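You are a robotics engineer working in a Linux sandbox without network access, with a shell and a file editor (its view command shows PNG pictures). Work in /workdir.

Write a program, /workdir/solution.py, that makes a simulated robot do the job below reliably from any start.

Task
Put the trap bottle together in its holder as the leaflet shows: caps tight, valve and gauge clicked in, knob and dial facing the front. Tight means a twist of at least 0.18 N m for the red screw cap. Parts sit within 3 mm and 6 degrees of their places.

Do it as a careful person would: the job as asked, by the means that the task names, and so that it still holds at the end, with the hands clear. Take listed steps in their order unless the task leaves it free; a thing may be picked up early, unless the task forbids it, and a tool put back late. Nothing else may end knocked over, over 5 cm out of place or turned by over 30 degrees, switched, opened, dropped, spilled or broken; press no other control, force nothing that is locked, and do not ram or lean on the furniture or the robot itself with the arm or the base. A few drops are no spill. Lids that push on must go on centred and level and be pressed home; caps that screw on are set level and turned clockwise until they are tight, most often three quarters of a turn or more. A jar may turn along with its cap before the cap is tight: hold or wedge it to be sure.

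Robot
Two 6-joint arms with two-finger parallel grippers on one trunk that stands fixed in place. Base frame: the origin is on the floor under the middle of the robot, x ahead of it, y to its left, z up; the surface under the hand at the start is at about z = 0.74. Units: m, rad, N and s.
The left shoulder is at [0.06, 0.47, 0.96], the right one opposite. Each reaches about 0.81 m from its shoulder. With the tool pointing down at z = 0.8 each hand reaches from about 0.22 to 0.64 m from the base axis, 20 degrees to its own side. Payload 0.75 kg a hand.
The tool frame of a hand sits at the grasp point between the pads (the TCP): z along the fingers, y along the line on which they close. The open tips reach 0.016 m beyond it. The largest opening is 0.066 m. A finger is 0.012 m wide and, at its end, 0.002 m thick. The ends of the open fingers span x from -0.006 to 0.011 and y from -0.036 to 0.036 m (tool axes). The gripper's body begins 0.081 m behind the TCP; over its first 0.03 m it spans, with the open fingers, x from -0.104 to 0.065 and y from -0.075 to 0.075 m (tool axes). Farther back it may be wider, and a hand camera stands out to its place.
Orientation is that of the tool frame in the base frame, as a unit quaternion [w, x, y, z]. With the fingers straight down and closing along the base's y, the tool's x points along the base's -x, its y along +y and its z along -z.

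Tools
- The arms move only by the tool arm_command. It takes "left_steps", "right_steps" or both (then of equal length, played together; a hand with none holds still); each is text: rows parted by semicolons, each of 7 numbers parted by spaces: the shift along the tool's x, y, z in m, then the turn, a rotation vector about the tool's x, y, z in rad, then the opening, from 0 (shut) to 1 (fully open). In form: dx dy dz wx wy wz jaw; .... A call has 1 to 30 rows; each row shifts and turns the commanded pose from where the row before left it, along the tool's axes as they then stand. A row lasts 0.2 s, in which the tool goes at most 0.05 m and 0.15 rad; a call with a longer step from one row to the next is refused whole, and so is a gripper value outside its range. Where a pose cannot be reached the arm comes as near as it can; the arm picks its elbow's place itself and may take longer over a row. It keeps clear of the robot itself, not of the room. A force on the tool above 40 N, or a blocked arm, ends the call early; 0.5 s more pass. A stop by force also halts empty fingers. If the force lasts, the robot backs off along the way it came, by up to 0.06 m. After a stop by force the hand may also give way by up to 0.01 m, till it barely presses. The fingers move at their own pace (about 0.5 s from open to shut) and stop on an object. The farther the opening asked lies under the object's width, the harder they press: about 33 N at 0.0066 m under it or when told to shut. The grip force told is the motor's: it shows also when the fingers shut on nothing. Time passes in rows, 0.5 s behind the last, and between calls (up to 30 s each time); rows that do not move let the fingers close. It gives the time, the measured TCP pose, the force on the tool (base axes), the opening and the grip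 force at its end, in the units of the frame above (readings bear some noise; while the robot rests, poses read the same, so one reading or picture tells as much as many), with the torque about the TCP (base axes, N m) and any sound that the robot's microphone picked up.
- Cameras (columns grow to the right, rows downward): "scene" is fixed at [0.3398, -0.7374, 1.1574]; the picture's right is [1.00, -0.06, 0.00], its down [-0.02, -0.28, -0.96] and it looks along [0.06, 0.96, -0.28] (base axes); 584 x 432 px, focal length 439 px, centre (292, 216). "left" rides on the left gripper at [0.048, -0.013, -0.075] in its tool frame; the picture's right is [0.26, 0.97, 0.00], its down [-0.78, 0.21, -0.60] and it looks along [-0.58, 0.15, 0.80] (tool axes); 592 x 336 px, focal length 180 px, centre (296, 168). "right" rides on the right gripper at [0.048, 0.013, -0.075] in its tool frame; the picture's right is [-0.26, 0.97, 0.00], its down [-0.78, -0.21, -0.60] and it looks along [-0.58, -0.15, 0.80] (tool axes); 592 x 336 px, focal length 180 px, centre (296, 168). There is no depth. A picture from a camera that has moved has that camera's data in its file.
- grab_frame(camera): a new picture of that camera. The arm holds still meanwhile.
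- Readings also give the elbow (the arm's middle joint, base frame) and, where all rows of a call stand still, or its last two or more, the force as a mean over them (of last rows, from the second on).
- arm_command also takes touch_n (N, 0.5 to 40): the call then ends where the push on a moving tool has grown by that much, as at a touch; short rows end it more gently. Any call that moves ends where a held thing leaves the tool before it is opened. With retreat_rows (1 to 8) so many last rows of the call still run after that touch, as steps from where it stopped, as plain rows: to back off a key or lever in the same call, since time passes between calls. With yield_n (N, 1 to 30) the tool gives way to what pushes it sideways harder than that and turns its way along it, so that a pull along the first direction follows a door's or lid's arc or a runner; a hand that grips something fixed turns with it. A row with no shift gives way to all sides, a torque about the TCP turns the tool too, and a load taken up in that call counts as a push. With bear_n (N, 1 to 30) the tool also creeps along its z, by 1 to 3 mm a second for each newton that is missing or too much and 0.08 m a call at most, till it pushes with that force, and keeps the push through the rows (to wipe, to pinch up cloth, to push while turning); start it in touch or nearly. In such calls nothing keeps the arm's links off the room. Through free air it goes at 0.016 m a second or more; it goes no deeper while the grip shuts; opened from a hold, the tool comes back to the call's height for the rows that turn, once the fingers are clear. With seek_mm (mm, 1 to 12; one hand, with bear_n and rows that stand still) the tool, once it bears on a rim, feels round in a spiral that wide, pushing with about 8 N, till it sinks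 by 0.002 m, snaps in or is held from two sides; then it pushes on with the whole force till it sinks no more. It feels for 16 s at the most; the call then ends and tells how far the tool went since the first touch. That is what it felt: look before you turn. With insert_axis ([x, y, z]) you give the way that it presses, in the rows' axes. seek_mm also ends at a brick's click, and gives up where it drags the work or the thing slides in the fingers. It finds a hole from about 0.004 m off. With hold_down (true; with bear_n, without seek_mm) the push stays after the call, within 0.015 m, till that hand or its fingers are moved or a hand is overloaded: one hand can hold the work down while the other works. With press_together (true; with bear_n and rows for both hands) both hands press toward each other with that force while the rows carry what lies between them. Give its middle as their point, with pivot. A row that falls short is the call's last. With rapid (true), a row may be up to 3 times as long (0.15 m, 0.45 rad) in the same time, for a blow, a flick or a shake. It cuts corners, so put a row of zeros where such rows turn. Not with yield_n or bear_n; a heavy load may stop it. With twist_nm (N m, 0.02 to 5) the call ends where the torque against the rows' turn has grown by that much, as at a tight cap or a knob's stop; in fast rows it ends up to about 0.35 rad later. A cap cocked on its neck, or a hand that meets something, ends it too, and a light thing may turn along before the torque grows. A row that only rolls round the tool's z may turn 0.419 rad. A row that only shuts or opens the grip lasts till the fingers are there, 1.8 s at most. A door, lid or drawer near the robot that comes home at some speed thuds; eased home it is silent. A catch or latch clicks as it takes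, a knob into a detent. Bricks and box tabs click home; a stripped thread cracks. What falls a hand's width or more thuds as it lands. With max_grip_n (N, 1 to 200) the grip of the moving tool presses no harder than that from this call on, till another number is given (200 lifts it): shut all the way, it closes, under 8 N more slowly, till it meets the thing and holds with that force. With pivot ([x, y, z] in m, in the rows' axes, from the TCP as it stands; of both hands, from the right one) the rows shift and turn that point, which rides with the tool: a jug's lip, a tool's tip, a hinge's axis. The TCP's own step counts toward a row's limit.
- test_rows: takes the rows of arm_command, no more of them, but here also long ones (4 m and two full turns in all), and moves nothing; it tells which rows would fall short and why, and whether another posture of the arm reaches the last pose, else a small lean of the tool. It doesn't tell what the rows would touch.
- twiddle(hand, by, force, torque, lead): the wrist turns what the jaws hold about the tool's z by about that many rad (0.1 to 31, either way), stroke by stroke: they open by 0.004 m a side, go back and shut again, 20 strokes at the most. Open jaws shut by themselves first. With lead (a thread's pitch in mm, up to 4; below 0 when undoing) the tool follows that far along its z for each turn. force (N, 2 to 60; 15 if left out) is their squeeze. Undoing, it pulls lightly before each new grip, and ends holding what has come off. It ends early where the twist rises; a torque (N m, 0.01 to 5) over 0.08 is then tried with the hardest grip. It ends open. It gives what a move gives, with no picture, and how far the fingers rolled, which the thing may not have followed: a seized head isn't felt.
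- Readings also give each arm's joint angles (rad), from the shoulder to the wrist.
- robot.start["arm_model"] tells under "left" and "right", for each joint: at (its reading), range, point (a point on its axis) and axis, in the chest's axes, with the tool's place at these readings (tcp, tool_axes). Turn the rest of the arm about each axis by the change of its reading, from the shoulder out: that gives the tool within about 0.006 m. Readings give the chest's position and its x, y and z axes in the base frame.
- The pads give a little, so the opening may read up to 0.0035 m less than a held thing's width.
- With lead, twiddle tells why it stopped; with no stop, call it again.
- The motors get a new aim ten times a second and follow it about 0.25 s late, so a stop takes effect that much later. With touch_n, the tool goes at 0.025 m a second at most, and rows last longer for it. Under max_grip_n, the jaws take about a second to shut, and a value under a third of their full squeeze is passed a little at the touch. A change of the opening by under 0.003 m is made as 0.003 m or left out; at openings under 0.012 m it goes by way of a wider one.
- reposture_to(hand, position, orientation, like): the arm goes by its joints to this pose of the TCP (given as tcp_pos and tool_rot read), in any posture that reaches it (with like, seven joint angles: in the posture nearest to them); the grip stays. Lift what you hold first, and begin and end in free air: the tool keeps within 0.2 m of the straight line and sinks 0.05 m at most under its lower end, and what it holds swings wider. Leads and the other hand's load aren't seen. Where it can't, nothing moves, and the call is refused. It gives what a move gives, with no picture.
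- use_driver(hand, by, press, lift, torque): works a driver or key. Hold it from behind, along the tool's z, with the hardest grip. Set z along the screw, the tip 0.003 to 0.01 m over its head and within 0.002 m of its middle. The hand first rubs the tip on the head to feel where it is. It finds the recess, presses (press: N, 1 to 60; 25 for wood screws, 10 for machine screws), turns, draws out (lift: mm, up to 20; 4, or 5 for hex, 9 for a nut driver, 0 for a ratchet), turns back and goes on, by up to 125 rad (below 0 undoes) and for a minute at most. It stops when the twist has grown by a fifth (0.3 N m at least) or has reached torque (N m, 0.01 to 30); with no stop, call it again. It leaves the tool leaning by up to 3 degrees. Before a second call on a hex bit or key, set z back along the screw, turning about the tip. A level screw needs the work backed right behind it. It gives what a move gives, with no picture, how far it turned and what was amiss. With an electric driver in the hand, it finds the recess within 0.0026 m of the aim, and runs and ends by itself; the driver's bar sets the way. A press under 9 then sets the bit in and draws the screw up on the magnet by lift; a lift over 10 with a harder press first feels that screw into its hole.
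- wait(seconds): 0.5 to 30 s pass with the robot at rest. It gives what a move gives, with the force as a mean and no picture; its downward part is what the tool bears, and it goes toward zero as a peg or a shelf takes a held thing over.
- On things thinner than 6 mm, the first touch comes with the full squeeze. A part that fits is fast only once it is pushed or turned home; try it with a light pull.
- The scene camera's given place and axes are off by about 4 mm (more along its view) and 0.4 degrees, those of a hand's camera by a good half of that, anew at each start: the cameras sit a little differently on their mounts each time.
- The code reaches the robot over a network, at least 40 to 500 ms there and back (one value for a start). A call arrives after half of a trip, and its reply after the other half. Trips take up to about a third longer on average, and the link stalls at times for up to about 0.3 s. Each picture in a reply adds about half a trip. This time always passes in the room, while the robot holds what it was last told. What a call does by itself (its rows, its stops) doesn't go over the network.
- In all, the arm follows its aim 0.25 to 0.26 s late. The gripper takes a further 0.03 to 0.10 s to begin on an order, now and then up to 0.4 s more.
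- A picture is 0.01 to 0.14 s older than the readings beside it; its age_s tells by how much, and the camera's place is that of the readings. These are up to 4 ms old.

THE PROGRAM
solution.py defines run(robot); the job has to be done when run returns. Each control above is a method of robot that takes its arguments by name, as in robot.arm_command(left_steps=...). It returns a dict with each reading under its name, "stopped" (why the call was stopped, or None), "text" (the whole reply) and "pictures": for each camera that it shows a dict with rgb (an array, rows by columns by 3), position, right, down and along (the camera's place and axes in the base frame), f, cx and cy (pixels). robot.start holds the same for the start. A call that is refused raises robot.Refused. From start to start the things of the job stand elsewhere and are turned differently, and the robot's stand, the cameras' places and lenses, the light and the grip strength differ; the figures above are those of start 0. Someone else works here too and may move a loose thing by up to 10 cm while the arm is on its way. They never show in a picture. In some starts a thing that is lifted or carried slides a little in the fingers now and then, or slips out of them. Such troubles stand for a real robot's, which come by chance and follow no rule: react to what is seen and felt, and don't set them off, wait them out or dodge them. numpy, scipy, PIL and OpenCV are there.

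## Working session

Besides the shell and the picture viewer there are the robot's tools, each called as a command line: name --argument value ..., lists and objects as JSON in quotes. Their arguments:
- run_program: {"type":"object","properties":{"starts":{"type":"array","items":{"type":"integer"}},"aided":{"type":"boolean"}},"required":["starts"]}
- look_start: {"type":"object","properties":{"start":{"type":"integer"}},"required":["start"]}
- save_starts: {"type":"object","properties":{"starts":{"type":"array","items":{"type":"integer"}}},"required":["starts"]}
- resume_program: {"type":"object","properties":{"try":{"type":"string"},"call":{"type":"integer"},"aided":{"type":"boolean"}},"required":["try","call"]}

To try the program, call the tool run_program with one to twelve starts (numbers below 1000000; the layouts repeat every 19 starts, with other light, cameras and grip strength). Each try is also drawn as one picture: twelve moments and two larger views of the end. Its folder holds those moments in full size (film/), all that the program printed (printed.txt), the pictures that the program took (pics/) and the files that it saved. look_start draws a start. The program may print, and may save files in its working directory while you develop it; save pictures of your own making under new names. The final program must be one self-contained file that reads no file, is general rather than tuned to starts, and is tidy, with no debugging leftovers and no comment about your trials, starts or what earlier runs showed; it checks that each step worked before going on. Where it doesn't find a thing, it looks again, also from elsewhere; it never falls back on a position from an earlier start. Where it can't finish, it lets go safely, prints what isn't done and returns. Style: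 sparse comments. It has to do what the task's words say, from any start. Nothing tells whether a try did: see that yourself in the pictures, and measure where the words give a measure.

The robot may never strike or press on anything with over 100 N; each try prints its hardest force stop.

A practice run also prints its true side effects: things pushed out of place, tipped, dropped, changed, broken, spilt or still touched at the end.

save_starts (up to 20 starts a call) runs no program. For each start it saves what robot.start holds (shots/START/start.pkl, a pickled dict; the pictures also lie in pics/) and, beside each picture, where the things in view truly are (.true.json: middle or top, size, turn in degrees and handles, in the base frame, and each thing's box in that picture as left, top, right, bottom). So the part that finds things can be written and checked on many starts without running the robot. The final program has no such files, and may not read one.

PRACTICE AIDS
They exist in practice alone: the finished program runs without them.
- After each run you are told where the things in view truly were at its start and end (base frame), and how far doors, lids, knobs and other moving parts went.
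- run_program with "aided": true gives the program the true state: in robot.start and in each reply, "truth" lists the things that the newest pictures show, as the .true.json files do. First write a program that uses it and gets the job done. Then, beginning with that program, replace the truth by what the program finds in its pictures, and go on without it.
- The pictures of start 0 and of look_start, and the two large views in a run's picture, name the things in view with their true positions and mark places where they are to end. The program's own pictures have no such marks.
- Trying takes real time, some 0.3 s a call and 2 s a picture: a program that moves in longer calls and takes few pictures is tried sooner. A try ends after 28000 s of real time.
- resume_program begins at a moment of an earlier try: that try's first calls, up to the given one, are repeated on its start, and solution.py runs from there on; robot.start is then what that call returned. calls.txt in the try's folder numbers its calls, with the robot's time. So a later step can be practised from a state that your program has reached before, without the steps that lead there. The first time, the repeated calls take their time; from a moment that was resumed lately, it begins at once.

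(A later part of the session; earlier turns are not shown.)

```bash
cd /workdir && cat src/a_kin.py src/b_arm.py src/c_shapes.py
```

```text
"""Assembles the trap bottle: bottle into holder, tubes, caps, vent valve, gauge."""
import functools
import itertools

import cv2
import numpy as np
from scipy.linalg import block_diag
from scipy.spatial import ConvexHull
from scipy.spatial.transform import Rotation

PI = np.pi
TABLE = 0.74
UP = np.array([0.0, 0.0, 1.0])
SIDE = {"left": -1.0, "right": 1.0}
inv, norm, rad = np.linalg.inv, np.linalg.norm, np.radians


class Failed(Exception):
    """A step did not work."""


# ---------------------------------------------------------------- poses

def turn(axis, angle):
    angle = np.asarray(angle, float)
    i, j = (axis + 1) % 3, (axis + 2) % 3
    M = np.zeros(angle.shape + (4, 4))
    M[..., 3, 3] = M[..., axis, axis] = 1
    M[..., i, i] = M[..., j, j] = np.cos(angle)
    M[..., j, i] = np.sin(angle)
    M[..., i, j] = -np.sin(angle)
    return M


def shift(x=0.0, y=0.0, z=0.0):
    x, y, z = np.broadcast_arrays(x, y, z)
    M = np.tile(np.eye(4), x.shape + (1, 1))
    M[..., 0, 3], M[..., 1, 3], M[..., 2, 3] = x, y, z
    return M


def twist(v):
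    M = shift(*v[:3])
    M[:3, :3] = Rotation.from_rotvec(v[3:]).as_matrix()
    return M


def untwist(M):
    return np.r_[M[:3, 3], Rotation.from_matrix(M[:3, :3]).as_rotvec()]


def apply(M, points):
    return points @ M[:3, :3].T + M[:3, 3]


def standing(x, y, yaw=0.0, z=TABLE):
    return shift(x, y, z) @ turn(2, yaw)


def raised(M, height):
    return shift(z=height) @ M


def yaw_of(M):
    return np.arctan2(M[1, 0] - M[0, 1], M[0, 0] + M[1, 1])


def lean_of(M):
    return np.arccos(np.clip(M[2, 2], -1, 1))


def wrap(angle):
    return (angle + PI) % (2 * PI) - PI


def hand_pose(point, heading, lean, roll=0.0):
    """Fingers at a point, leaning from straight down toward a heading; roll 0 has the camera behind."""
    return shift(*point) @ turn(2, heading) @ turn(1, PI - np.asarray(lean)) @ turn(2, roll)


# ---------------------------------------------------------------- arm geometry

UPPER, ELBOW_OFFSET, FORE, WRIST = 0.3, 0.05955, 0.3, 0.2
Q_LOW = np.array([-2.9, -1.7, 0.2, -2.9, 0.3, -2.92])
Q_HIGH = np.array([2.9, 1.15, 3.0, 2.9, 2.1, 2.92])


def links(q):
    """Joint frames from the shoulder out, then the tool."""
    a = turn(2, q[..., 0])
    b = a @ turn(1, q[..., 1])
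    c = b @ shift(ELBOW_OFFSET, 0, UPPER) @ turn(1, q[..., 2])
    d = c @ shift(z=FORE) @ turn(2, q[..., 3])
    e = d @ turn(1, q[..., 4])
    return a, b, c, d, e, e @ turn(2, q[..., 5]) @ shift(z=WRIST)


def forward(q):
    return links(q)[5]


def jacobian(q):
    frames = links(q)
    axes = np.array([F[:3, k] for F, k in zip(frames, (2, 1, 1, 2, 1, 2))])
    arms = frames[5][:3, 3] - np.array([F[:3, 3] for F in frames])
    return np.vstack([np.cross(axes, arms).T, axes.T])


def inverse(M):
    """Joint angles for tool poses in the shoulder's frame, and the reach left over."""
    w = M[..., :3, 3] - WRIST * M[..., :3, 2]
    r, d = np.hypot(w[..., 0], w[..., 1]), norm(w, axis=-1)
    a, skew = np.hypot(UPPER, ELBOW_OFFSET), np.arctan2(ELBOW_OFFSET, UPPER)
    bend = np.arccos(np.clip((d * d - a * a - FORE ** 2) / (2 * a * FORE), -1, 1))
    q0 = np.arctan2(w[..., 1], w[..., 0])
    q1 = np.arctan2(r, w[..., 2]) - np.arctan2(FORE * np.sin(bend), a + FORE * np.cos(bend)) - skew
    W = turn(1, -q1 - bend - skew) @ turn(2, -q0) @ M
    q = [q0, q1, bend + skew, np.arctan2(W[..., 1, 2], W[..., 0, 2]),
         np.arccos(np.clip(W[..., 2, 2], -1, 1)), np.arctan2(W[..., 2, 1], -W[..., 2, 0])]
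    return np.stack(q, -1), a + FORE - d


# ---------------------------------------------------------------- arm control

OPENING = 0.066
PLAY = np.array([4.0, 14.5, 9.5, 3.5, 3.5, 4.5]) * 1e-3
STIFFNESS = np.array([75.0, 260.0, 230.0, 64.0, 100.0, 22.0])
SAG = np.array([0.0, -24.0, -8.0, 0.0, -3.0, 0.0]) * 1e-3
# Uncertainty of an arm's mounting, its joint zeros and its camera's mounting.
ARM_SIGMA = np.r_[[0.004] * 3, 0.005, 0.005, 1e-4, [0.008] * 3, 0.03, 0.05, 0.05, [0.002] * 3, [0.004] * 3]


def quaternion_pose(position, wxyz):
    M = shift(*position)
    M[:3, :3] = Rotation.from_quat(np.roll(wxyz, -1)).as_matrix()
    return M


def camera_pose(picture):
    u, _, v = np.linalg.svd(np.stack([picture[k] for k in ("right", "down", "along")], 1))
    M = shift(*picture["position"])
    M[:3, :3] = u @ v
    return M


class Arm:
    """Moves the true fingertips: joint readings are corrected by the calibration, aims by friction and sag."""

    def __init__(self, robot, hand):
        self.robot, self.hand = robot, hand
        model = robot.start["arm_model"][hand]
        self.shoulder = shift(model["point"][1][0], model["point"][1][1], round(robot.start["chest position"][2], 2))
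        tool = shift(*np.add(model["tcp"], robot.start["chest position"]))
        tool[:3, :3] = Rotation.from_matrix(np.transpose(model["tool_axes"])).as_matrix()
        self.mount = inv(tool) @ camera_pose(robot.start["pictures"][hand])
        self.errors = np.zeros(18)
        self.read(robot.start)
        self.jaw = OPENING
        self.sag = SAG.copy()
        self.aim = self.q + SAG

    def read(self, reply):
        h, s = self.hand, SIDE[self.hand]
        q = np.array(reply[h + "_joint angles"])[[0, 1, 3, 4, 5, 6]] * [s, 1, 1, s, 1, s]
        seen = inv(self.shoulder) @ quaternion_pose(reply[h + "_tcp_pos"], reply[h + "_tool_rot"])
        now = forward(q)
        miss = np.r_[seen[:3, 3] - now[:3, 3], untwist(seen @ inv(now))[3:]]
        weight = np.array([6.0, 6.0, 6.0, 1.0, 1.0, 1.0])
        J = jacobian(q) * weight[:, None]
        self.q = q + np.linalg.solve(J.T @ J + np.eye(6), J.T @ (miss * weight))
        self.gap = reply[h + "_finger_gap"]
        self.force = np.array(reply.get(h + "_mean force", reply[h + "_contact_force"]))
        self.torque = np.array(reply[h + "_ft_torque"])
        self.reply = reply

    def tool_at(self, q, errors=None):
        e = self.errors if errors is None else errors
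        return self.shoulder @ twist(e[:6]) @ forward(q + e[6:12])

    def eye(self, errors=None):
        """The camera in the tool's frame."""
        return twist((self.errors if errors is None else errors)[12:]) @ self.mount

    @property
    def pose(self):
        return self.tool_at(self.q)

    def solve(self, poses):
        q, reach = inverse(inv(self.shoulder @ twist(self.errors[:6])) @ poses)
        return q - self.errors[6:12], reach

    def margin(self, poses):
        """Positive where poses are within reach and joint limits; 1 where they are comfortable."""
        q, reach = self.solve(poses)
        limits = np.minimum(q - Q_LOW, Q_HIGH - q).min(-1)
        return np.minimum(np.minimum((reach - 0.012) / 0.025, limits / 0.25), 1)

    def send(self, aims, **options):
        jaw = " %.4f" % (self.jaw / OPENING)
        chain = [self.aim]
        for aim in aims:
            v = untwist(inv(forward(chain[-1])) @ forward(aim))
            chain += list(np.linspace(chain[-1], aim, int(max(norm(v[:3]) / 0.045, norm(v[3:]) / 0.135)) + 2)[1:])
        for k in range(0, len(chain) - 1, 30):
            poses = forward(np.array(chain[k:k + 31]))
            rows = ";".join(" ".join("%.6f" % v for v in untwist(M)) + jaw for M in inv(poses[:-1]) @ poses[1:])
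            try:
                self.read(self.robot.arm_command(**{self.hand + "_steps": rows}, **options))
            except self.robot.Refused as refusal:
                raise Failed("a move of the %s arm was refused: %s" % (self.hand, refusal))
            self.aim = self.q + self.sag if self.reply["stopped"] else chain[k:k + 31][-1]
            if self.reply["stopped"]:
                if "twist_nm" in options:
                    break
                raise Failed("the %s arm was stopped: %s" % (self.hand, self.reply["stopped"]))
        return self.reply["stopped"]

    def track(self, path, speed=0.12, free=True, **options):
        """Follows a path of joint angles; returns why it was stopped, if it was."""
        path = np.vstack([self.q, path])
        poses = forward(path)
        steps = np.array([untwist(M) for M in inv(poses[:-1]) @ poses[1:]])
        cost = np.max([norm(steps[:, :3], axis=1) / (0.2 * speed), norm(steps[:, 3:], axis=1) / min(0.125, speed),
                       np.abs(np.diff(path, axis=0)).max(1) / 0.2], 0)
        clock = np.r_[0, np.cumsum(cost + 1e-6)]
        ticks = np.linspace(0, clock[-1], int(np.ceil(clock[-1])) + 1)
        q = np.stack([np.interp(ticks, clock, joint) for joint in path.T], 1)
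        way = np.sign(np.diff(q, axis=0)) * (np.ptp(path, axis=0) > 0.0007)
        aims = q[1:] + self.sag + PLAY * way
        if np.abs(aims[0] - self.aim).max() > 0.02 and clock[-1] > 1:
            aims = np.vstack([q[0] + self.sag + PLAY * way[0], aims])
        if self.send(aims, **options):
            return self.reply["stopped"]
        if free:
            lag = self.aim - self.q
            moved = np.abs(q[-1] - q[max(-3, -len(q))]) > 0.003
            self.sag += 0.5 * moved * (lag - PLAY * way[-1] - self.sag)
            self.sag = np.clip(self.sag, lag - 1.2 * PLAY, lag + 1.2 * PLAY)
        return None

    def follow(self, poses, speed=0.12, free=True, **options):
        q, reach = self.solve(np.asarray(poses))
        if reach.min() < 0.002 or np.abs(np.diff(np.vstack([self.q, q]), axis=0)).max() > 1.0:
            raise Failed("the %s arm cannot follow its path" % self.hand)
        return self.track(q, speed, free, **options)

    def line(self, goal, speed=0.1, free=True, **options):
        start = self.pose
        v = untwist(inv(start) @ goal)
        n = int(norm(v[:3]) / 0.005 + norm(v[3:]) / 0.1) + 1
        return self.follow([start @ twist(v * k / n) for k in range(1, n + 1)], speed, free, **options)

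    def settle(self, goal, tolerance=0.0008, point=None, slack_z=2.0, tries=8):
        """Nudges the arm till a point that rides with the tool is in place; returns how far off it is left."""
        point = np.zeros(3) if point is None else point
        for k in range(tries + 1):
            now = self.pose
            miss = (apply(goal, point) - apply(now, point)) / [1, 1, slack_z]
            off = max(norm(miss), 0.06 * norm(untwist(inv(now) @ goal)[3:]))
            if off < tolerance or k == tries:
                return off
            self.follow([goal])

    def press(self, goal, force, point, rows=3):
        """Holds the line of a goal pose while a point that rides with the tool pushes straight down."""
        q = self.solve(raised(goal, (apply(self.pose, point) - apply(goal, point))[2]))[0]
        J = jacobian(q)
        way = np.linalg.lstsq(J, -np.r_[UP, 0, 0, 0], rcond=None)[0]
        load = J.T @ np.r_[-UP, np.cross(goal[:3, :3] @ point, -UP)] * force
        aim = q + self.sag + PLAY * np.clip(way, -1, 1) * np.clip(force / 4, -1, 1) + load / STIFFNESS
        return self.send(np.linspace(self.aim, aim, rows + 1)[1:])

    def grip(self, opening, **options):
        self.jaw = float(np.clip(opening, 0, OPENING))
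        self.send(self.aim[None], **options)

    def bear(self, weight, point):
        """Makes up for the sag under a weight at a point in the room."""
        self.sag = self.sag + jacobian(self.q).T @ np.r_[UP, np.cross(point - self.pose[:3, 3], UP)] * weight / STIFFNESS


# ---------------------------------------------------------------- shapes

SAME = np.eye(4)
FORWARD = turn(1, PI / 2)
SKIN = 0.0003


def strokes(ends, spacing=0.003):
    """Points along straight edges, and the stretch of edge that each stands for."""
    points, steps = [], []
    for a, b in np.asarray(ends, float):
        n = int(np.clip(norm(b - a) / spacing, 2, 24))
        points.append(a + (b - a) * ((np.arange(n) + 0.5) / n)[:, None])
        steps.append(np.tile((b - a) / n, (n, 1)))
    return np.vstack(points), np.vstack(steps)


def circle(r, z, spacing=0.003):
    n = int(np.clip(2 * PI * r / spacing, 16, 90))
    a = (np.arange(n) + 0.5) * 2 * PI / n
    x, y = r * np.cos(a), r * np.sin(a)
    return np.stack([x, y, 0 * a + z], 1), np.stack([-y, x, 0 * a], 1) * 2 * PI / n


class Round:
    """A cylinder along its frame's z. Edges: t(op), b(ottom), s(ides), h(ole at the top), f(oot of the hole)."""

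    def __init__(self, r, z0, z1, shows="tbs", hole=0.0, at=SAME, colour=None):
        self.r, self.z0, self.z1, self.shows, self.hole, self.at, self.colour = r, z0, z1, shows, hole, at, colour
        self.back = inv(at)
        rims = {"t": (r, z1), "b": (r, z0), "h": (hole, z1), "f": (hole, z0)}
        self.rims = [circle(*rims[k]) for k in shows if k in rims]
        spacing = max(0.006, r / 5)
        rings = [circle(r, z, spacing)[0] for z in np.linspace(z0, z1, min(int((z1 - z0) / spacing) + 3, 14))]
        rings += [circle((r + hole) / 2, z, spacing)[0] for z in (z0, z1)]
        self.skin = apply(at, np.vstack(rings))

    def edges(self, eye):
        found = list(self.rims)
        e = apply(self.back, eye)
        if "s" in self.shows and np.hypot(*e[:2]) > 1.05 * self.r:
            a = np.arctan2(e[1], e[0]) + np.arccos(self.r / np.hypot(*e[:2])) * np.array([-1, 1])
            found.append(strokes([[(x, y, self.z0), (x, y, self.z1)]
                                  for x, y in zip(self.r * np.cos(a), self.r * np.sin(a))]))
        return [(apply(self.at, p), s @ self.at[:3, :3].T) for p, s in found]

    def hides(self, points, eye):
        p = apply(self.back, points)
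        d = apply(self.back, eye) - p + 1e-9
        ends = (np.array([[self.z0 + SKIN], [self.z1 - SKIN]]) - p[:, 2]) / d[:, 2]
        lo, hi = np.maximum(ends.min(0), 0), np.minimum(ends.max(0), 1)
        a, b, c = (d[:, :2] ** 2).sum(1), (p[:, :2] * d[:, :2]).sum(1), (p[:, :2] ** 2).sum(1)

        def within(r):
            half = np.sqrt(np.maximum(b * b - a * (c - r * r), 0))
            return np.maximum(np.minimum(hi, (half - b) / a) - np.maximum(lo, (-half - b) / a), 0)

        return within(self.r - SKIN) - (within(self.hole + SKIN) if self.hole else 0) > 1e-4

    def distance(self, points):
        p = apply(self.back, points)
        r = np.hypot(p[..., 0], p[..., 1])
        side = np.maximum(r - self.r, self.hole - r) if self.hole else r - self.r
        end = np.maximum(p[..., 2] - self.z1, self.z0 - p[..., 2])
        return np.where(np.minimum(side, end) > 0, np.hypot(side, end), np.maximum(side, end))


class Notched(Round):
    """A ring with a slot at its front and a bevel inside its top."""

    def __init__(self, r, height, hole, half, colour):
        super().__init__(r, 0, height, "tbs", hole, colour=colour)
        self.half = half
        self.rims = [(p[~self.in_slot(p)], s[~self.in_slot(p)]) for p, s in self.rims + [circle(hole, height - 0.0026)]]
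        inner, outer = np.sqrt(hole ** 2 - half ** 2), np.sqrt(r ** 2 - half ** 2)
        for y in (-half, half):
            corners = [(inner, y, FLOOR), (inner, y, height - 0.002), (outer, y, height), (outer, y, FLOOR)]
            self.rims.append(strokes(list(zip(corners, corners[1:])), 0.002))
        self.skin = self.skin[~self.in_slot(self.skin)]

    def in_slot(self, p):
        return (p[:, 0] > 0) & (np.abs(p[:, 1]) < self.half) & (p[:, 2] > FLOOR)


class Block:
    """The hull of rectangles (z, x0, x1, y0, y1) stacked along z."""

    def __init__(self, *sections, colour=None):
        self.colour = colour
        rings = np.array([[(x0, y0, z), (x1, y0, z), (x1, y1, z), (x0, y1, z)] for z, x0, x1, y0, y1 in sections])
        self.planes = np.unique(ConvexHull(rings.reshape(-1, 3)).equations.round(6), axis=0)
        ends = [(ring[k - 1], ring[k]) for ring in rings for k in range(4)]
        ends += [(a[k], b[k]) for a, b in zip(rings, rings[1:]) for k in range(4)]
        self.lines = strokes(ends)
        self.skin = np.vstack([strokes(ends, 0.008)[0], rings.reshape(-1, 3)])

    def edges(self, eye):
        return [self.lines]

    def hides(self, points, eye):
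        p = points @ self.planes[:, :3].T + self.planes[:, 3] + SKIN
        e = self.planes[:, :3] @ eye + self.planes[:, 3] + SKIN
        t = p / (p - e + 1e-12)
        return np.where(p > 0, np.where(e > 0, 2, t), 0).max(1) < np.where((p <= 0) & (e > 0), t, 1).min(1)

    def distance(self, points):
        return (points @ self.planes[:, :3].T + self.planes[:, 3]).max(-1)


class Dome(Block):
    """Milky glass turned from a profile of (radius, height); only its outline shows."""

    def __init__(self, *profile):
        self.colour = "glass"
        a = np.arange(96) * 2 * PI / 96
        self.rings = np.array([np.stack([r * np.cos(a), r * np.sin(a), 0 * a + z], 1) for r, z in profile])
        self.planes = np.unique(ConvexHull(self.rings[:, ::4].reshape(-1, 3)).equations.round(6), axis=0)
        self.skin = np.vstack([*self.rings[:, ::3], *np.linspace(self.rings[1, ::3], self.rings[2, ::3], 6)[1:-1]])

    def edges(self, eye):
        points = self.rings.reshape(-1, 3)
        rays = (points - eye) @ np.linalg.svd((points.mean(0) - eye)[None])[2].T
        loop = points[cv2.convexHull((rays[:, 1:] / rays[:, :1]).astype(np.float32), returnPoints=False).ravel()]
        loop = np.vstack([loop, loop[0]])
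        way = np.r_[0, np.cumsum(norm(np.diff(loop, axis=0), axis=1))]
        loop = np.stack([np.interp(np.linspace(0, way[-1], 130), way, c) for c in loop.T], 1)
        return [((loop[1:] + loop[:-1]) / 2, np.diff(loop, axis=0))]


def box(x0, x1, y0, y1, z0, z1, colour=None):
    return Block((z0, x0, x1, y0, y1), (z1, x0, x1, y0, y1), colour=colour)


class Body:
    """Shapes that move as one."""

    def __init__(self, *shapes):
        self.shapes = shapes
        self.skin = np.vstack([s.skin for s in shapes])
        self.middle = (self.skin.min(0) + self.skin.max(0)) / 2
        self.radius = norm(self.skin - self.middle, axis=1).max()

    def edges(self, eye):
        found = [(p, s, np.full(len(p), shape.colour == "glass")) for shape in self.shapes for p, s in shape.edges(eye)]
        return [np.concatenate(column) for column in zip(*found)]

    def hides(self, points, eye):
        d = points - eye
        t = np.clip(d @ (self.middle - eye) / (d * d).sum(1), 0, 1)
        hidden = norm(eye + d * t[:, None] - self.middle, axis=1) < self.radius
        if hidden.any():
            hidden[hidden] = np.any([s.hides(points[hidden], eye) for s in self.shapes], 0)
        return hidden

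    def distance(self, points):
        return np.min([s.distance(points) for s in self.shapes], 0)


# ---------------------------------------------------------------- the parts; x is each one's front

NECK_Y, NECK_TOP, MIDDLE_TOP, FLOOR = 0.0375, 0.140, 0.116, 0.006
VALVE_TOP, STAND_TOP, BLOCK_TOP = 0.050, 0.132, 0.026

HOLDER = Body(Notched(0.0648, 0.035, 0.0578, 0.012, "blue"), Round(0.0578, 0, FLOOR, "t", colour="blue"),
              *[box(-0.0124, 0.0124, y - 0.011, y + 0.011, 0, 0.002, "blue") for y in (-0.0749, 0.0749)],
              *[Round(0.0045, 0.002, 0.0045, "t", at=shift(y=y)) for y in (-0.0755, 0.0755)])
BOTTLE = Body(Dome((0.0545, 0), (0.0557, 0.002), (0.0557, 0.068), (0.0547, 0.0755), (0.0516, 0.0825),
                   (0.0467, 0.0885), (0.0404, 0.0931), (0.0329, 0.096), (0.025, 0.097)),
              Round(0.0135, 0.098, MIDDLE_TOP, "ts", colour="glass"),
              *[Round(0.012, 0.092, NECK_TOP, "ts", at=shift(y=y), colour="glass") for y in (-NECK_Y, NECK_Y)],
              Round(0.0114, 0.069, 0.083, at=shift(z=0.019) @ FORWARD, colour="black"))
STAND = Body(box(-0.0348, 0.0348, -0.055, 0.055, 0, 0.0066), box(-0.0178, 0.0178, -0.0548, 0.0548, 0.1222, STAND_TOP - 0.0003),
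             *[Round(0.0038, 0.0066, 0.122, "s", at=shift(y=y)) for y in (-0.048, 0.048)])
BLOCK = Body(box(-0.025, 0.025, -0.065, 0.065, 0, BLOCK_TOP))
CAP = Body(Round(0.0167, 0.0006, 0.0188, "tbsh", 0.0067, colour="red"))
VALVE = Body(Round(0.0118, 0, VALVE_TOP, "tbsh", 0.0047, colour="black"), Round(0.009, -0.017, 0, "bs"),
             Round(0.0088, 0.0178, 0.028, at=shift(z=0.0114) @ FORWARD, colour="yellow"))
GAUGE = Body(Round(0.0239, -0.0104, 0.0102, at=shift(z=0.033) @ FORWARD), Round(0.0077, 0, 0.009, "s"),
             Round(0.0039, -0.011, 0, "bs"))


def tube(length, colour):
    return Body(Round(0.0115, 0, 0.002, "t", colour=colour), Round(0.0057, 0.002, 0.037, "s", colour=colour),
                Round(0.005, 0.037, 0.040, "th", 0.003, colour=colour), Round(0.007, -0.005, 0, "s", colour=colour),
                Round(0.0039, -length, -0.008, "bs", colour=colour))


LONG_TUBE, SHORT_TUBE = tube(0.118, "white"), tube(0.032, "blue")


@functools.lru_cache(None)
def hand_body(hand, gap_mm, fingers_only=False):
    g, y = gap_mm / 2000, 0.013 * SIDE[hand]
    fingers = [Block(*[(z, x0, x1, s * g, s * (g + thick)) for z, x0, x1, thick in
                       ((0.016, -0.006, 0.007, 0.002), (-0.05, -0.03, 0.03, 0.027), (-0.078, -0.023, 0.023, 0.031))])
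               for s in (-1, 1)]
    if fingers_only:
        return Body(*fingers)
    return Body(*fingers, box(-0.025, 0.025, -0.075, 0.075, -0.104, -0.077),
                box(0.02, 0.066, y - 0.012, y + 0.012, -0.1, -0.076), box(-0.125, -0.038, -0.025, 0.025, -0.14, -0.098),
                box(-0.038, 0.02, -0.028, 0.028, -0.14, -0.104), Round(0.037, -0.25, -0.14))


class Thing:
    """A body that stands by itself, sits in another thing or is held by an arm."""

    doubt = 1.0

    def __init__(self, name, body, parent=None, local=None):
        self.name, self.body, self.parent, self.local = name, body, parent, local

    @property
    def pose(self):
        return self.local if self.parent is None else self.parent.pose @ self.local

    def lineage(self):
        return [self] + (self.parent.lineage() if isinstance(self.parent, Thing) else [self.parent])

    def attach(self, parent):
        self.local = self.pose if parent is None else inv(parent.pose) @ self.pose
        self.parent = parent
```

```bash
cd /workdir && cat src/d_sight.py src/e_plan.py
```

```text
# ---------------------------------------------------------------- pictures

BLUR, GAMMA, FAINT = 0.6, 1.8, 0.04
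VIEW_SIGMA = np.array([0.0004] * 3 + [0.002] * 3)


def sample(image, pixels):
    flat = np.clip(pixels - 0.5, -100, 2000).astype(np.float32).reshape(-1, 2)
    rows = np.resize(flat, (len(flat) // 1000 + 1, 1000, 2))
    values = cv2.remap(image, rows, None, cv2.INTER_LINEAR).reshape((-1,) + image.shape[2:])
    return values[:len(flat)].reshape(pixels.shape[:-1] + image.shape[2:])


def grid(span, step):
    ticks = np.arange(-int(span / step), int(span / step) + 1) * step
    return np.stack(np.meshgrid(ticks, ticks), -1).reshape(-1, 2)


def ramp(x, low, high):
    return np.clip((x - low) / (high - low), 0, 1)


def grain_of(image):
    """The direction of edges, by doubled angles, nearly regardless of their contrast."""
    dy, dx = np.gradient(image, axis=(0, 1))
    grain = np.stack([(dx * dx - dy * dy).sum(2), 2 * (dx * dy).sum(2)], -1)
    power = norm(grain, axis=2)
    return grain / (0.5 * power + 0.5 * cv2.dilate(power, np.ones((3, 3))) + FAINT ** 2)[..., None]


def in_sight(points, eye, bodies):
    seen = np.ones(len(points), bool)
    for body, M in bodies:
        if seen.any():
            seen[seen] = ~body.hides(apply(inv(M), points[seen]), apply(inv(M), eye))
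    return seen


class View:
    """A hand camera's picture and where the hands were."""

    def __init__(self, arm, picture, arms):
        self.arm, self.f, self.centre = arm, picture["f"], np.array([picture["cx"], picture["cy"]])
        arm.q = inverse(inv(arm.shoulder) @ camera_pose(picture) @ inv(arm.mount))[0]
        self.hands = {a: (a.q, a.gap) for a in arms}
        self.slip = SAME
        self.update()
        rgb = picture["rgb"].astype(np.float32)
        grey = rgb[(rgb.min(2) > 70) & (rgb.max(2) < 235) & (np.ptp(rgb, axis=2) < 0.3 * rgb.max(2))]
        rgb /= np.median(grey, 0) if len(grey) > 500 else 150
        self.light = cv2.GaussianBlur(rgb ** GAMMA, (0, 0), BLUR)
        rgb = cv2.GaussianBlur(rgb, (0, 0), BLUR)
        self.size = np.array(rgb.shape[1::-1])
        self.image = np.log(rgb + 0.25).astype(np.float32)
        self.grain = grain_of(self.image)
        r, g, b = np.moveaxis(np.log(rgb + 0.08), 2, 0)
        self.masks = {"blue": ramp(b - np.maximum(r, g), 0.12, 0.3),
                      "red": ramp(r - g, 0.25, 0.5) * ramp(b - g, -0.3, -0.15),
                      "yellow": ramp(g - b, 0.3, 0.6) * ramp(g - r, -0.4, -0.28) * ramp(r - g, -0.1, 0.0),
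                      "black": ramp(rgb.max(2), 0.62, 0.42), "white": ramp(rgb.min(2), 0.5, 0.9)}
        self.masks = {k: m.astype(np.float32) for k, m in self.masks.items()}

    def mounted(self, errors=None):
        return self.arm.tool_at(self.hands[self.arm][0], errors) @ self.arm.eye(errors)

    def update(self):
        self.camera = self.mounted() @ self.slip
        self.eye = self.camera[:3, 3]

    def pose(self, thing):
        """Where a thing was when the picture was taken."""
        if thing.parent is None:
            return thing.local
        if isinstance(thing.parent, Thing):
            return self.pose(thing.parent) @ thing.local
        return thing.parent.tool_at(self.hands[thing.parent][0]) @ thing.local

    def project(self, points):
        p = (points - self.eye) @ self.camera[:3, :3]
        return p[..., :2] / np.maximum(p[..., 2:], 1e-3) * self.f + self.centre

    def shows(self, points, things=()):
        pixels = self.project(points)
        seen = ((pixels > 3) & (pixels < self.size - 3)).all(1)
        hands = [(hand_body(a.hand, round(gap * 1000) + 1, a is self.arm), a.tool_at(q)) for a, (q, gap) in self.hands.items()]
        seen[seen] = in_sight(points[seen], self.eye, hands + [(t.body, self.pose(t)) for t in things])
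        return seen

    def outline(self, thing, things):
        """A thing's visible edges: points, their pixels, normals and lengths in the picture, and which are glass."""
        M = self.pose(thing)
        points, steps, glass = thing.body.edges(apply(inv(M), self.eye))
        points, steps = apply(M, points), steps @ M[:3, :3].T
        seen = self.shows(points, things)
        points, pixels = points[seen], self.project(points[seen])
        along = (self.project(points + 0.01 * steps[seen]) - pixels) * 100
        length = norm(along, axis=1) + 1e-9
        return points, pixels, along[:, ::-1] * [-1, 1] / length[:, None], np.minimum(length, 4), glass[seen]

    def edge_near(self, pixels, normals, reach):
        """Offset and contrast of the best edge within reach of each pixel, along its normal."""
        s = np.arange(-np.ceil(2 * reach) - 2, np.ceil(2 * reach) + 3) / 2
        profile = sample(self.light, pixels[:, None] + normals[:, None] * s[:, None])
        profile /= 2.1 * profile.mean((1, 2), keepdims=True) + 0.15
        g, s = norm(profile[:, 2:] - profile[:, :-2], axis=-1), s[2:-2]
        peaks = np.minimum(g[:, 1:-1], 0.3) * ((g[:, 1:-1] >= g[:, 2:]) & (g[:, 1:-1] > g[:, :-2]))
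        i, k = np.arange(len(g)), (np.sqrt(peaks) * np.exp(-(s / reach) ** 2)).argmax(1)
        a, b, c = g[i, k], g[i, k + 1], g[i, k + 2]
        return s[k] + np.clip(0.25 * (a - c) / np.minimum(a - 2 * b + c, -1e-6), -0.25, 0.25), peaks[i, k]

    def support(self, pixels, normals, length):
        """How much of the edges' length runs along the picture's grain, for one or many placings."""
        x, y = normals.T
        grain = sample(self.grain, pixels)
        return grain[..., 0] @ (length * (x * x - y * y)) + grain[..., 1] @ (length * 2 * x * y)

    def match(self, thing, things, reach):
        """Finds a thing's edges: its glass and the rest each as a whole within reach, then edge by edge."""
        points, pixels, normals, length, glass = self.outline(thing, things)
        moves, move = grid(reach, 0.7), np.zeros_like(pixels)
        for kind in (glass, ~glass):
            move[kind] = moves[(self.support(pixels[kind] + moves[:, None], normals[kind], length[kind])
                                * (1 - 0.2 * (moves ** 2).sum(1) / (reach + 0.1) ** 2)).argmax()]
        offset, contrast = self.edge_near(pixels + move, normals, 1.5 + 0.15 * reach)
        offset += (normals * move).sum(1)
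        weight = length * np.where(glass, 0.5 * ramp(contrast, 0.02, 0.07), ramp(contrast, 0.03, 0.15))
        return points, normals, offset, weight


# ---------------------------------------------------------------- fitting

def adjoint(M):
    A = np.kron(np.eye(2), M[:3, :3])
    A[:3, 3:] = np.cross(M[:3, 3], M[:3, :3].T).T
    return A


def flat(position, angle):
    """Freedom to slide and turn on a level surface."""
    return np.array([position, position, 1e-5, 1e-5, 1e-5, angle])


def fit(views, things, loose, reaches, calibrate=(), match=View.match, others=None):
    """Moves the loose things, and the errors of the arms to calibrate, till the models lie on the pictures' edges."""
    sigmas = {**loose, **{a: ARM_SIGMA for a in calibrate}, **{v: VIEW_SIGMA for v in views}}
    ends = np.cumsum([len(s) for s in sigmas.values()])
    slots = {key: slice(end - len(s), end) for (key, s), end in zip(sigmas.items(), ends)}
    # The freedom of a held thing is given in the tool's axes.
    scales = [adjoint(key.local) / s[:, None] if isinstance(getattr(key, "parent", None), Arm) else np.diag(1 / s)
              for key, s in sigmas.items()]
    prior = block_diag(*[S.T @ S for S in scales])
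    first = {t: t.local for t in loose}
    for reach in reaches:
        blocks = []
        for view in views:
            base = np.zeros((6, len(prior)))
            base[:, slots[view]] = -adjoint(view.camera)
            if view.arm in calibrate:
                back = inv(view.mounted())
                base[:, slots[view.arm]] = -1e6 * np.transpose(
                    [untwist(view.mounted(view.arm.errors + d) @ back) for d in np.eye(18) * 1e-6])
            for thing in things:
                points, normals, offset, weight = match(view, thing, others or things, reach)
                if weight.sum() > 1:
                    B = base.copy()
                    for t in set(thing.lineage()) & set(loose):
                        B[:, slots[t]] = adjoint(view.pose(t))
                    p = (points - view.eye) @ view.camera[:3, :3]
                    g = np.c_[normals, -(normals * p[:, :2]).sum(1) / p[:, 2]] * view.f / p[:, 2:] @ view.camera[:3, :3].T
                    blocks.append((np.c_[g, np.cross(points, g)], B, offset, weight))
        now = np.concatenate([untwist(inv(first[t]) @ t.local) for t in loose] + [a.errors for a in calibrate]
                             + [untwist(v.slip) for v in views])
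        step = np.zeros(len(prior))
        noise = 0.5 + 0.1 * reach
        for scale in np.geomspace(2 * reach + 1, noise, 7):
            H, pull = prior, -prior @ now
            for G, B, offset, weight in blocks:
                w = weight / (1 + ((G @ (B @ step) - offset) / scale) ** 2) ** 2 / (2 * noise) ** 2
                H, pull = H + B.T @ (G.T * w @ G) @ B, pull + B.T @ (G.T @ (w * offset))
            step = np.linalg.solve(H, pull)
        for t in loose:
            t.local = t.local @ twist(step[slots[t]])
        for arm in calibrate:
            arm.errors = arm.errors + step[slots[arm]]
        for view in views:
            view.slip = view.slip @ twist(step[slots[view]])
            view.update()
    spread = np.sqrt(np.diag(inv(H)))
    return {key: spread[slot] for key, slot in slots.items()}


def agreement(views, thing, things):
    """The share of a thing's visible edges that the pictures bear out, and their length in pixels."""
    good = total = 1e-9
    for view in views:
        points, pixels, normals, length, glass = view.outline(thing, things)
        good += view.support(pixels, normals, length)
        total += length.sum()
    return good / total, total


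def votes(views, colour, points, things=()):
    """The share of the views that show a colour at each point."""
    hits, counts = np.zeros(len(points)), np.full(len(points), 0.7)
    for view in views:
        seen = view.shows(points, things)
        hits[seen] += sample(view.masks[colour], view.project(points[seen]))
        counts += seen
    return hits / counts


def peaks(views, colour, height, size, count, things=()):
    """The likeliest places on the bench for a coloured patch of some size."""
    step = max(size / 5, 0.003)
    x, y = np.meshgrid(np.arange(0.22, 0.72, step), np.arange(-0.42, 0.56, step))
    points = np.stack([x.ravel(), y.ravel(), np.full(x.size, TABLE + height)], 1)
    share = cv2.GaussianBlur(votes(views, colour, points, things).reshape(x.shape), (0, 0), 0.4 * size / step).ravel()
    found = []
    while len(found) < count and share.max() > 0.1:
        found.append(points[share.argmax()])
        share[norm(points - found[-1], axis=1) < max(1.6 * size, 0.025)] = 0
    return found


def match_blue(view, thing, things, reach):
    """Where a blue thing lies in a picture as a whole, even if that is far from where it is expected."""
    points = apply(thing.pose, thing.body.skin[::4])
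    pixels, shifts = view.project(points), grid(reach, reach / 20)
    share = sample(view.masks["blue"], pixels + shifts[:, None]).mean(1) * np.exp(-(shifts ** 2).sum(1) / (3 * reach) ** 2)
    best = shifts[share > share.max() - 0.01].mean(0)
    weight = 5 * ramp(share.max(), 0.4, 0.8) * ramp(view.shows(points).mean(), 0.6, 0.95)
    return np.tile(points.mean(0), (2, 1)), np.eye(2), best, np.full(2, weight)


CELL = 0.002
BENCH_X, BENCH_Y = np.meshgrid(np.arange(0.2, 0.74, CELL), np.arange(-0.44, 0.58, CELL))


def plan(views, height):
    """The pictures' grain laid on a level plane; edges at that height add up."""
    points = np.stack([BENCH_X, BENCH_Y, 0 * BENCH_X + TABLE + height], -1)
    total, count = 0, 1.5
    for view in views:
        coarse = points[::4, ::4]
        seen = view.shows(coarse.reshape(-1, 3)) & (norm(coarse - view.eye, axis=2) < 0.5).ravel()
        seen = cv2.resize(cv2.erode(seen.reshape(coarse.shape[:2]).astype(np.float32), None), points.shape[1::-1])[..., None]
        total, count = total + seen * grain_of(sample(view.image, view.project(points))), count + seen
    return cv2.GaussianBlur(total / count, (0, 0), 0.7)


def places(views, family, rest, heights, yaws):
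    """The likeliest poses on the bench for a thing, with what sits in it, that rests in a given way."""
    edges = []
    for thing in family:
        M = rest @ inv(family[0].pose) @ thing.pose
        for side in (-1, 1):
            points, steps, _ = thing.body.edges(apply(inv(M), np.array([0.001, 0.001, side])))
            edges.append(np.c_[apply(M, points), steps @ M[:3, :3].T])
    edges = np.vstack(edges)
    layers = [(plan(views, h), edges[np.abs(edges[:, 2] - h) < 0.0035]) for h in heights]
    scores = np.zeros((len(yaws),) + BENCH_X.shape)
    for score, yaw in zip(scores, yaws):
        for grain, layer in layers:
            points, steps = apply(turn(2, yaw), layer[:, :3]), apply(turn(2, yaw), layer[:, 3:])
            length, angle = norm(steps[:, :2], axis=1), 2 * np.arctan2(steps[:, 1], steps[:, 0])
            cells = np.round(points[:, :2] / CELL).astype(int)
            half = np.abs(cells).max()
            for k, part in enumerate((np.cos(angle), np.sin(angle))):
                kernel = np.zeros((2 * half + 1, 2 * half + 1), np.float32)
                np.add.at(kernel, (cells[:, 1] + half, cells[:, 0] + half), -part * length / length.sum())
                score += cv2.filter2D(grain[..., k], -1, kernel, borderType=cv2.BORDER_CONSTANT)
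    best = scores.max(0)
    while best.max() > 0.08:
        at = np.unravel_index(best.argmax(), best.shape)
        yield standing(BENCH_X[at], BENCH_Y[at], yaws[scores[:, at[0], at[1]].argmax()]) @ rest
        best[np.hypot(BENCH_X - BENCH_X[at], BENCH_Y - BENCH_Y[at]) < 0.02] = 0


def colour_share(views, family, things):
    """How much of the coloured surface that should show has its colour."""
    good, total = 1.0, 2.0
    for view, thing in itertools.product(views, family):
        for shape in thing.body.shapes:
            if shape.colour in view.masks:
                points = apply(view.pose(thing), 0.8 * shape.skin + 0.2 * shape.skin.mean(0))
                points = points[view.shows(apply(view.pose(thing), shape.skin), things)]
                good, total = good + sample(view.masks[shape.colour], view.project(points)).sum(), total + len(points)
    return good / total


def likeness(views, family, things):
    shares, lengths = np.transpose([agreement(views, t, things) for t in family])
    return shares @ lengths / (lengths.sum() + 15) * (0.4 + 0.6 * colour_share(views, family, things))


def best_views(views, thing, count):
    points = apply(thing.pose, thing.body.skin[::7])
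    return sorted(views, key=lambda v: -v.shows(points).mean() ** 2 / norm(v.eye - points.mean(0)))[:count]


def rate(views, thing, candidates):
    """How well each of many local poses, not far from a thing's present one, lies on the pictures' grain."""
    good, total = 0, 30
    for view in views:
        M = view.pose(thing)
        eye = apply(inv(M), view.eye)
        points, steps, _ = thing.body.edges(eye)
        keep = np.flatnonzero(~thing.body.hides(points, eye))
        keep = keep[::len(keep) // 300 + 1]
        poses = M @ inv(thing.local) @ candidates
        a, b = [view.project(p @ poses[:, :3, :3].transpose(0, 2, 1) + poses[:, None, :3, 3])
                for p in (points[keep], points[keep] + 0.1 * steps[keep])]
        x, y = np.moveaxis(10 * (b - a), -1, 0)
        length = np.hypot(x, y) + 1e-9
        weight = np.minimum(length, 4) * ((a > 0) & (a < view.size)).all(-1)
        grain = sample(cv2.GaussianBlur(view.grain, (0, 0), 1.2), a)
        good += (weight * (grain[..., 0] * (y * y - x * x) - grain[..., 1] * 2 * x * y) / length ** 2).sum(1)
        total += weight.sum(1)
    return good / total


def hunt(views, thing, things, candidates, freedom, count=10):
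    """Keeps a thing's pose unless one of many candidates fits the pictures clearly better; returns its likeness."""
    scores = rate(views, thing, candidates)
    marks = candidates[:, :3] @ np.c_[thing.body.middle + 0.7 * thing.body.radius * np.eye(3), np.ones(3)].T
    starts, found = [thing.local], []
    for _ in range(count):
        starts.append(candidates[scores.argmax()])
        scores[norm(marks - marks[scores.argmax()], axis=1).max(1) < 0.004] = -1
    for thing.local in starts:
        for reaches in ([4, 2], [2, 0])[:1 + bool(found)]:
            fit(views, [thing], {thing: freedom}, reaches, others=things)
        found.append((likeness(views, [thing], things), thing.local))
    score, best = max(found, key=lambda f: f[0])
    if score < 1.15 * found[0][0] + 0.03:
        score, best = found[0][0], starts[0]
    else:
        note("hunt", thing.name, [round(float(f[0]), 2) for f in found], untwist(inv(starts[0]) @ best) * 1e3)
    thing.local = best
    return score


# ---------------------------------------------------------------- free space

FOREARM = Body(Round(0.04, -0.03, FORE + 0.03))
PLATFORM = box(-0.3, 0.19, -1.0, 1.0, 0.6, 0.84)
UNEXPLORED = [PLATFORM, box(0.2, 0.7, -1.0, 1.0, 0.6, 0.925), box(0.69, 1.0, -1.0, 1.0, 0.6, 1.01)]
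FAR, HEADROOM = 0.04, 0.02
BACK_OFF = shift(z=-0.09)


def room_around(holder):
    """The bench, the leaflets at its back and the neighbours' things at either side."""
    x, y = holder[:2, 3]
    return [PLATFORM, box(0.0, 1.0, -1.0, 1.0, 0.6, TABLE - 0.004),
            Block((TABLE, x + 0.185, 1.0, -1.0, 1.0), (1.02, x + 0.24, 1.0, -1.0, 1.0)),
            box(0.2, 1.0, -1.0, y - 0.36, 0.6, TABLE + 0.015), box(x + 0.01, 1.0, -1.0, y - 0.34, 0.6, TABLE + 0.08),
            box(0.2, 1.0, y + 0.48, 1.0, 0.6, TABLE + 0.12)]


def combinations(*values):
    return [v.ravel() for v in np.meshgrid(*values)]


def apart(a, A, b, B):
    """The gap between two placed bodies, as far as it is small."""
    M = inv(A) @ B
    if norm(apply(M, b.middle) - a.middle) > a.radius + b.radius + FAR:
        return FAR
    gap = FAR
    for body, points in ((a, apply(M, b.skin)), (b, apply(inv(M), a.skin))):
        gap = body.distance(points[norm(points - body.middle, axis=1) < body.radius + FAR]).min(initial=gap)
    return gap


class Space:
    """Knows what stands where, and finds ways through it."""

    def __init__(self, arms, things):
        self.arms, self.things = arms, things
        self.room = UNEXPLORED
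        self.random = np.random.default_rng(0)

    def known(self):
        return [t for t in self.things if all(x.local is not None for x in t.lineage()[:-1])]

    def family(self, root):
        return [t for t in self.things if root in t.lineage()]

    def bodies(self, *without):
        return [(t.body, t.pose) for t in self.known() if not set(without) & set(t.lineage())]

    def limbs(self, arm, q, gap):
        return [(hand_body(arm.hand, round(gap * 1000)), arm.tool_at(q)), (FOREARM, arm.shoulder @ links(q)[2])]

    def obstacles(self, arm):
        return self.bodies(arm) + [limb for a in self.arms if a is not arm for limb in self.limbs(a, a.q, a.gap)]

    def load(self, arm):
        return [(t.body, inv(arm.pose) @ t.pose) for t in self.family(arm)]

    def gap(self, moving, obstacles):
        points = np.vstack([apply(M, body.skin) for body, M in moving])
        return min([FAR] + [shape.distance(points).min() for shape in self.room]
                   + [apart(*a, *b) for a in moving for b in obstacles])

    def clearance(self, arm, q, opening, obstacles, load=()):
        return self.gap(self.limbs(arm, q, opening) + [(body, arm.tool_at(q) @ M) for body, M in load], obstacles)

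    def passable(self, arm, path, opening, obstacles, load, wanted):
        """Whether a path of joint angles keeps its distance, which may be less near its ends."""
        tips = forward(path)[:, :3, 3]
        need = np.minimum(*[self.clearance(arm, path[k], opening, obstacles, load) - 0.003
                            + 10 * wanted * norm(tips - tips[k], axis=1) for k in (0, -1)])
        return all(self.clearance(arm, path[k], opening, obstacles, load) >= min(need[k], wanted)
                   for k in self.random.permutation(len(path)))

    def travel(self, arm, goal, speed=0.2):
        """Moves through free air to a pose, by the joints."""
        obstacles, load, start = self.obstacles(arm), self.load(arm), arm.pose
        plain = [[], [raised(goal, 0.05)], [raised(start, 0.05)], [raised(start, 0.05), raised(goal, 0.05)]]
        for k in range(120):
            vias = plain[k] if k < len(plain) else [
                shift(*self.random.uniform([-0.1, -0.08, 0.01], [0.03, 0.08, 0.16]) * min(k / 20 + 0.4, 1.5)) @ M
                for M in (start, goal)]
            stops = [arm.q] + [np.clip(arm.solve(M)[0], Q_LOW, Q_HIGH) for M in vias] + [arm.solve(goal)[0]]
            path = np.vstack([arm.q] + [np.linspace(a, b, int(np.abs(b - a).max() / 0.05) + 2)[1:]
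                                        for a, b in zip(stops, stops[1:])])
            if self.passable(arm, path, max(arm.jaw, arm.gap), obstacles, load, 0.026 - k / 8000):
                return arm.track(path[1:], speed)
        raise Failed("no free way for the %s arm" % arm.hand)

    def upright_way(self, arm, part, grip, start, end):
        """Joint angles that carry a part from one pose to another, upright and as low as may be."""
        t = np.linspace(0, 1, 41)
        obstacles, turned = self.bodies(part), yaw_of(end @ inv(start))
        rest = untwist(inv(turn(2, turned) @ start) @ end)[3:]
        for lift, bulge, yaw in itertools.product((0, 0.04, 0.1), (0, 0.06, -0.06), (turned, turned - 2 * PI * np.sign(turned))):
            poses = turn(2, yaw * t) @ start @ [twist(np.r_[0, 0, 0, rest * s]) for s in t]
            way = (end - start)[:3, 3]
            poses[:, :3, 3] = start[:3, 3] + np.outer(t, way) + np.outer(np.sin(PI * t), [bulge, 0, 0])
            poses[:, 2, 3] = start[2, 3] + lift + way[2] * ramp(norm(way[:2]) * (1 - t), 0.19, 0.15)
            path, reach = arm.solve(np.concatenate([np.linspace(start, poses[0], 5)[:-1], poses,
                                                    np.linspace(poses[-1], end, 5)[1:]]) @ grip)
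            if (reach.min() > 0.008 and (path > Q_LOW).all() and (path < Q_HIGH).all() and np.abs(np.diff(path, axis=0)).max() < 0.5
                    and self.passable(arm, path, part.width, obstacles, [(part.body, inv(grip))], 0.012)):
                return path
        return None

    def vantage(self, arm, points, distances, elevation, across=None, busy=()):
        """A free pose from which an arm's camera sees points well, if possible at right angles to other lines of sight."""
        middle, eye = points.mean(0), arm.eye()
        d, heading, lean, roll = combinations(distances, rad(range(0, 360, 15)), rad([5, 20, 35, 50, 65]), rad([-90, -45, 0, 45, 90, 150, -150]))
        poses = hand_pose(middle, heading, lean, roll) @ shift(*-apply(eye, np.outer(d, [0, -0.39, 0.92])).T)
        eyes = (poses @ eye)[:, :3, 3]
        rays = (eyes - middle) / d[:, None]
        margin = arm.margin(poses)
        cost = 10 * d + 2 * np.abs(np.arcsin(rays[:, 2]) - elevation) - 0.5 * margin + 0.1 * np.abs(roll)
        for other in across if across is not None else ():
            line = (other - middle)[:2]
            cost += 2 * (rays[:, :2] @ line / norm(line) / (norm(rays[:, :2], axis=1) + 1e-6)) ** 2
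        obstacles, best = self.obstacles(arm) + list(busy), (np.inf, None)
        sights = self.obstacles(arm)
        for k in np.flatnonzero(margin > 0.1)[cost[margin > 0.1].argsort()][:400]:
            if cost[k] > best[0]:
                break
            total = cost[k] + 4 * (1 - in_sight(points, eyes[k], sights).mean())
            if total < best[0] and self.clearance(arm, arm.solve(poses[k])[0], OPENING, obstacles) > 0.028:
                best = total, poses[k]
        return best[1]

    def spots(self, part):
        """Free places on the bench where a part can be stood to take a new grip."""
        obstacles = self.bodies(part)
        free = [(x, y) for x, y in zip(*combinations(np.arange(0.34, 0.6, 0.04), np.arange(-0.24, 0.4, 0.04)))
                if np.hypot(x - part.pose[0, 3], y - part.pose[1, 3]) < part.roam
                and self.gap([(part.body, standing(x, y, z=TABLE + 0.02))], obstacles) > 0.02
                and min(apart(part.body, standing(x, y), *b) for b in obstacles) > 0.025]
        return [standing(x, y, yaw) for x, y in free for yaw in rad(range(0, 360, 20))]

    def choose(self, part, goals, spots=()):
        """The first move of the best way to bring a part to one of its goals: arm, grip, pose and whether that is a goal."""
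        held = part.parent in self.arms
        arms = [part.parent] if held else []
        grips, liking = part.grips
        if held:
            grips, liking = np.concatenate([inv(part.local)[None], grips]), np.r_[0, liking]
        states = np.array([part.pose, *goals, *spots])
        heights = np.r_[0 if held else part.lift, [part.hover + HEADROOM] * len(goals), [part.lift] * len(spots)]
        tools = states[:, None] @ grips
        margin = np.hstack([np.min([arm.margin(M) for M in (tools, shift(z=heights)[:, None] @ tools, tools @ BACK_OFF)], 0)
                            for arm in self.arms])
        cost = np.where(margin > 0.02, 1.5 * (1 - margin) ** 2 + np.tile(liking, 2), np.inf)
        cost[1:] += 2 * norm(states[1:, :2, 3] - states[0, :2, 3], axis=1)[:, None]
        if held:
            cost[0] = np.inf
            cost[0, self.arms.index(part.parent) * len(grips)] = 0
        obstacles, checked = self.bodies(part), {(0, g) for g in range(cost.shape[1]) if held}
        for _ in range(300):
            value = np.r_[np.inf, np.zeros(len(goals)), np.full(len(spots), np.inf)]
            for _ in range(4):
                onward = cost + value[:, None]
                total = cost + onward[1:].min(0) + 2
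                value = np.minimum(value, total.min(1))
            if not np.isfinite(value[0]):
                return None
            moves, state = [], 0
            while not moves or state > len(goals):
                g = total[state].argmin()
                moves.append((state, g, onward[1:, g].argmin() + 1))
                state = moves[-1][2]
            for a, g, b in moves:
                arm, grip = self.arms[g // len(grips)], grips[g % len(grips)]
                for s in {a, b}:
                    if (s, g) not in checked:
                        checked.add((s, g))
                        M = states[s] @ grip
                        gaps = [self.clearance(arm, arm.solve(M @ shift(z=-z))[0], part.opening, obstacles) for z in (0, 0.03, 0.09)]
                        cost[s, g] += np.inf if min(gaps) < 0.002 else 100 * max(0.004 - min(gaps), 0)
                if part.weight and np.isfinite(cost[[a, b], g]).all() and self.upright_way(
                        arm, part, grip, raised(states[a], heights[a]), raised(states[b], heights[b])) is None:
                    cost[b, g] = np.inf
            if all(np.isfinite(cost[[a, b], g]).all() for a, g, b in moves):
                a, g, b = moves[0]
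                return self.arms[g // len(grips)], grips[g % len(grips)], states[b], b <= len(goals)
        return None
```

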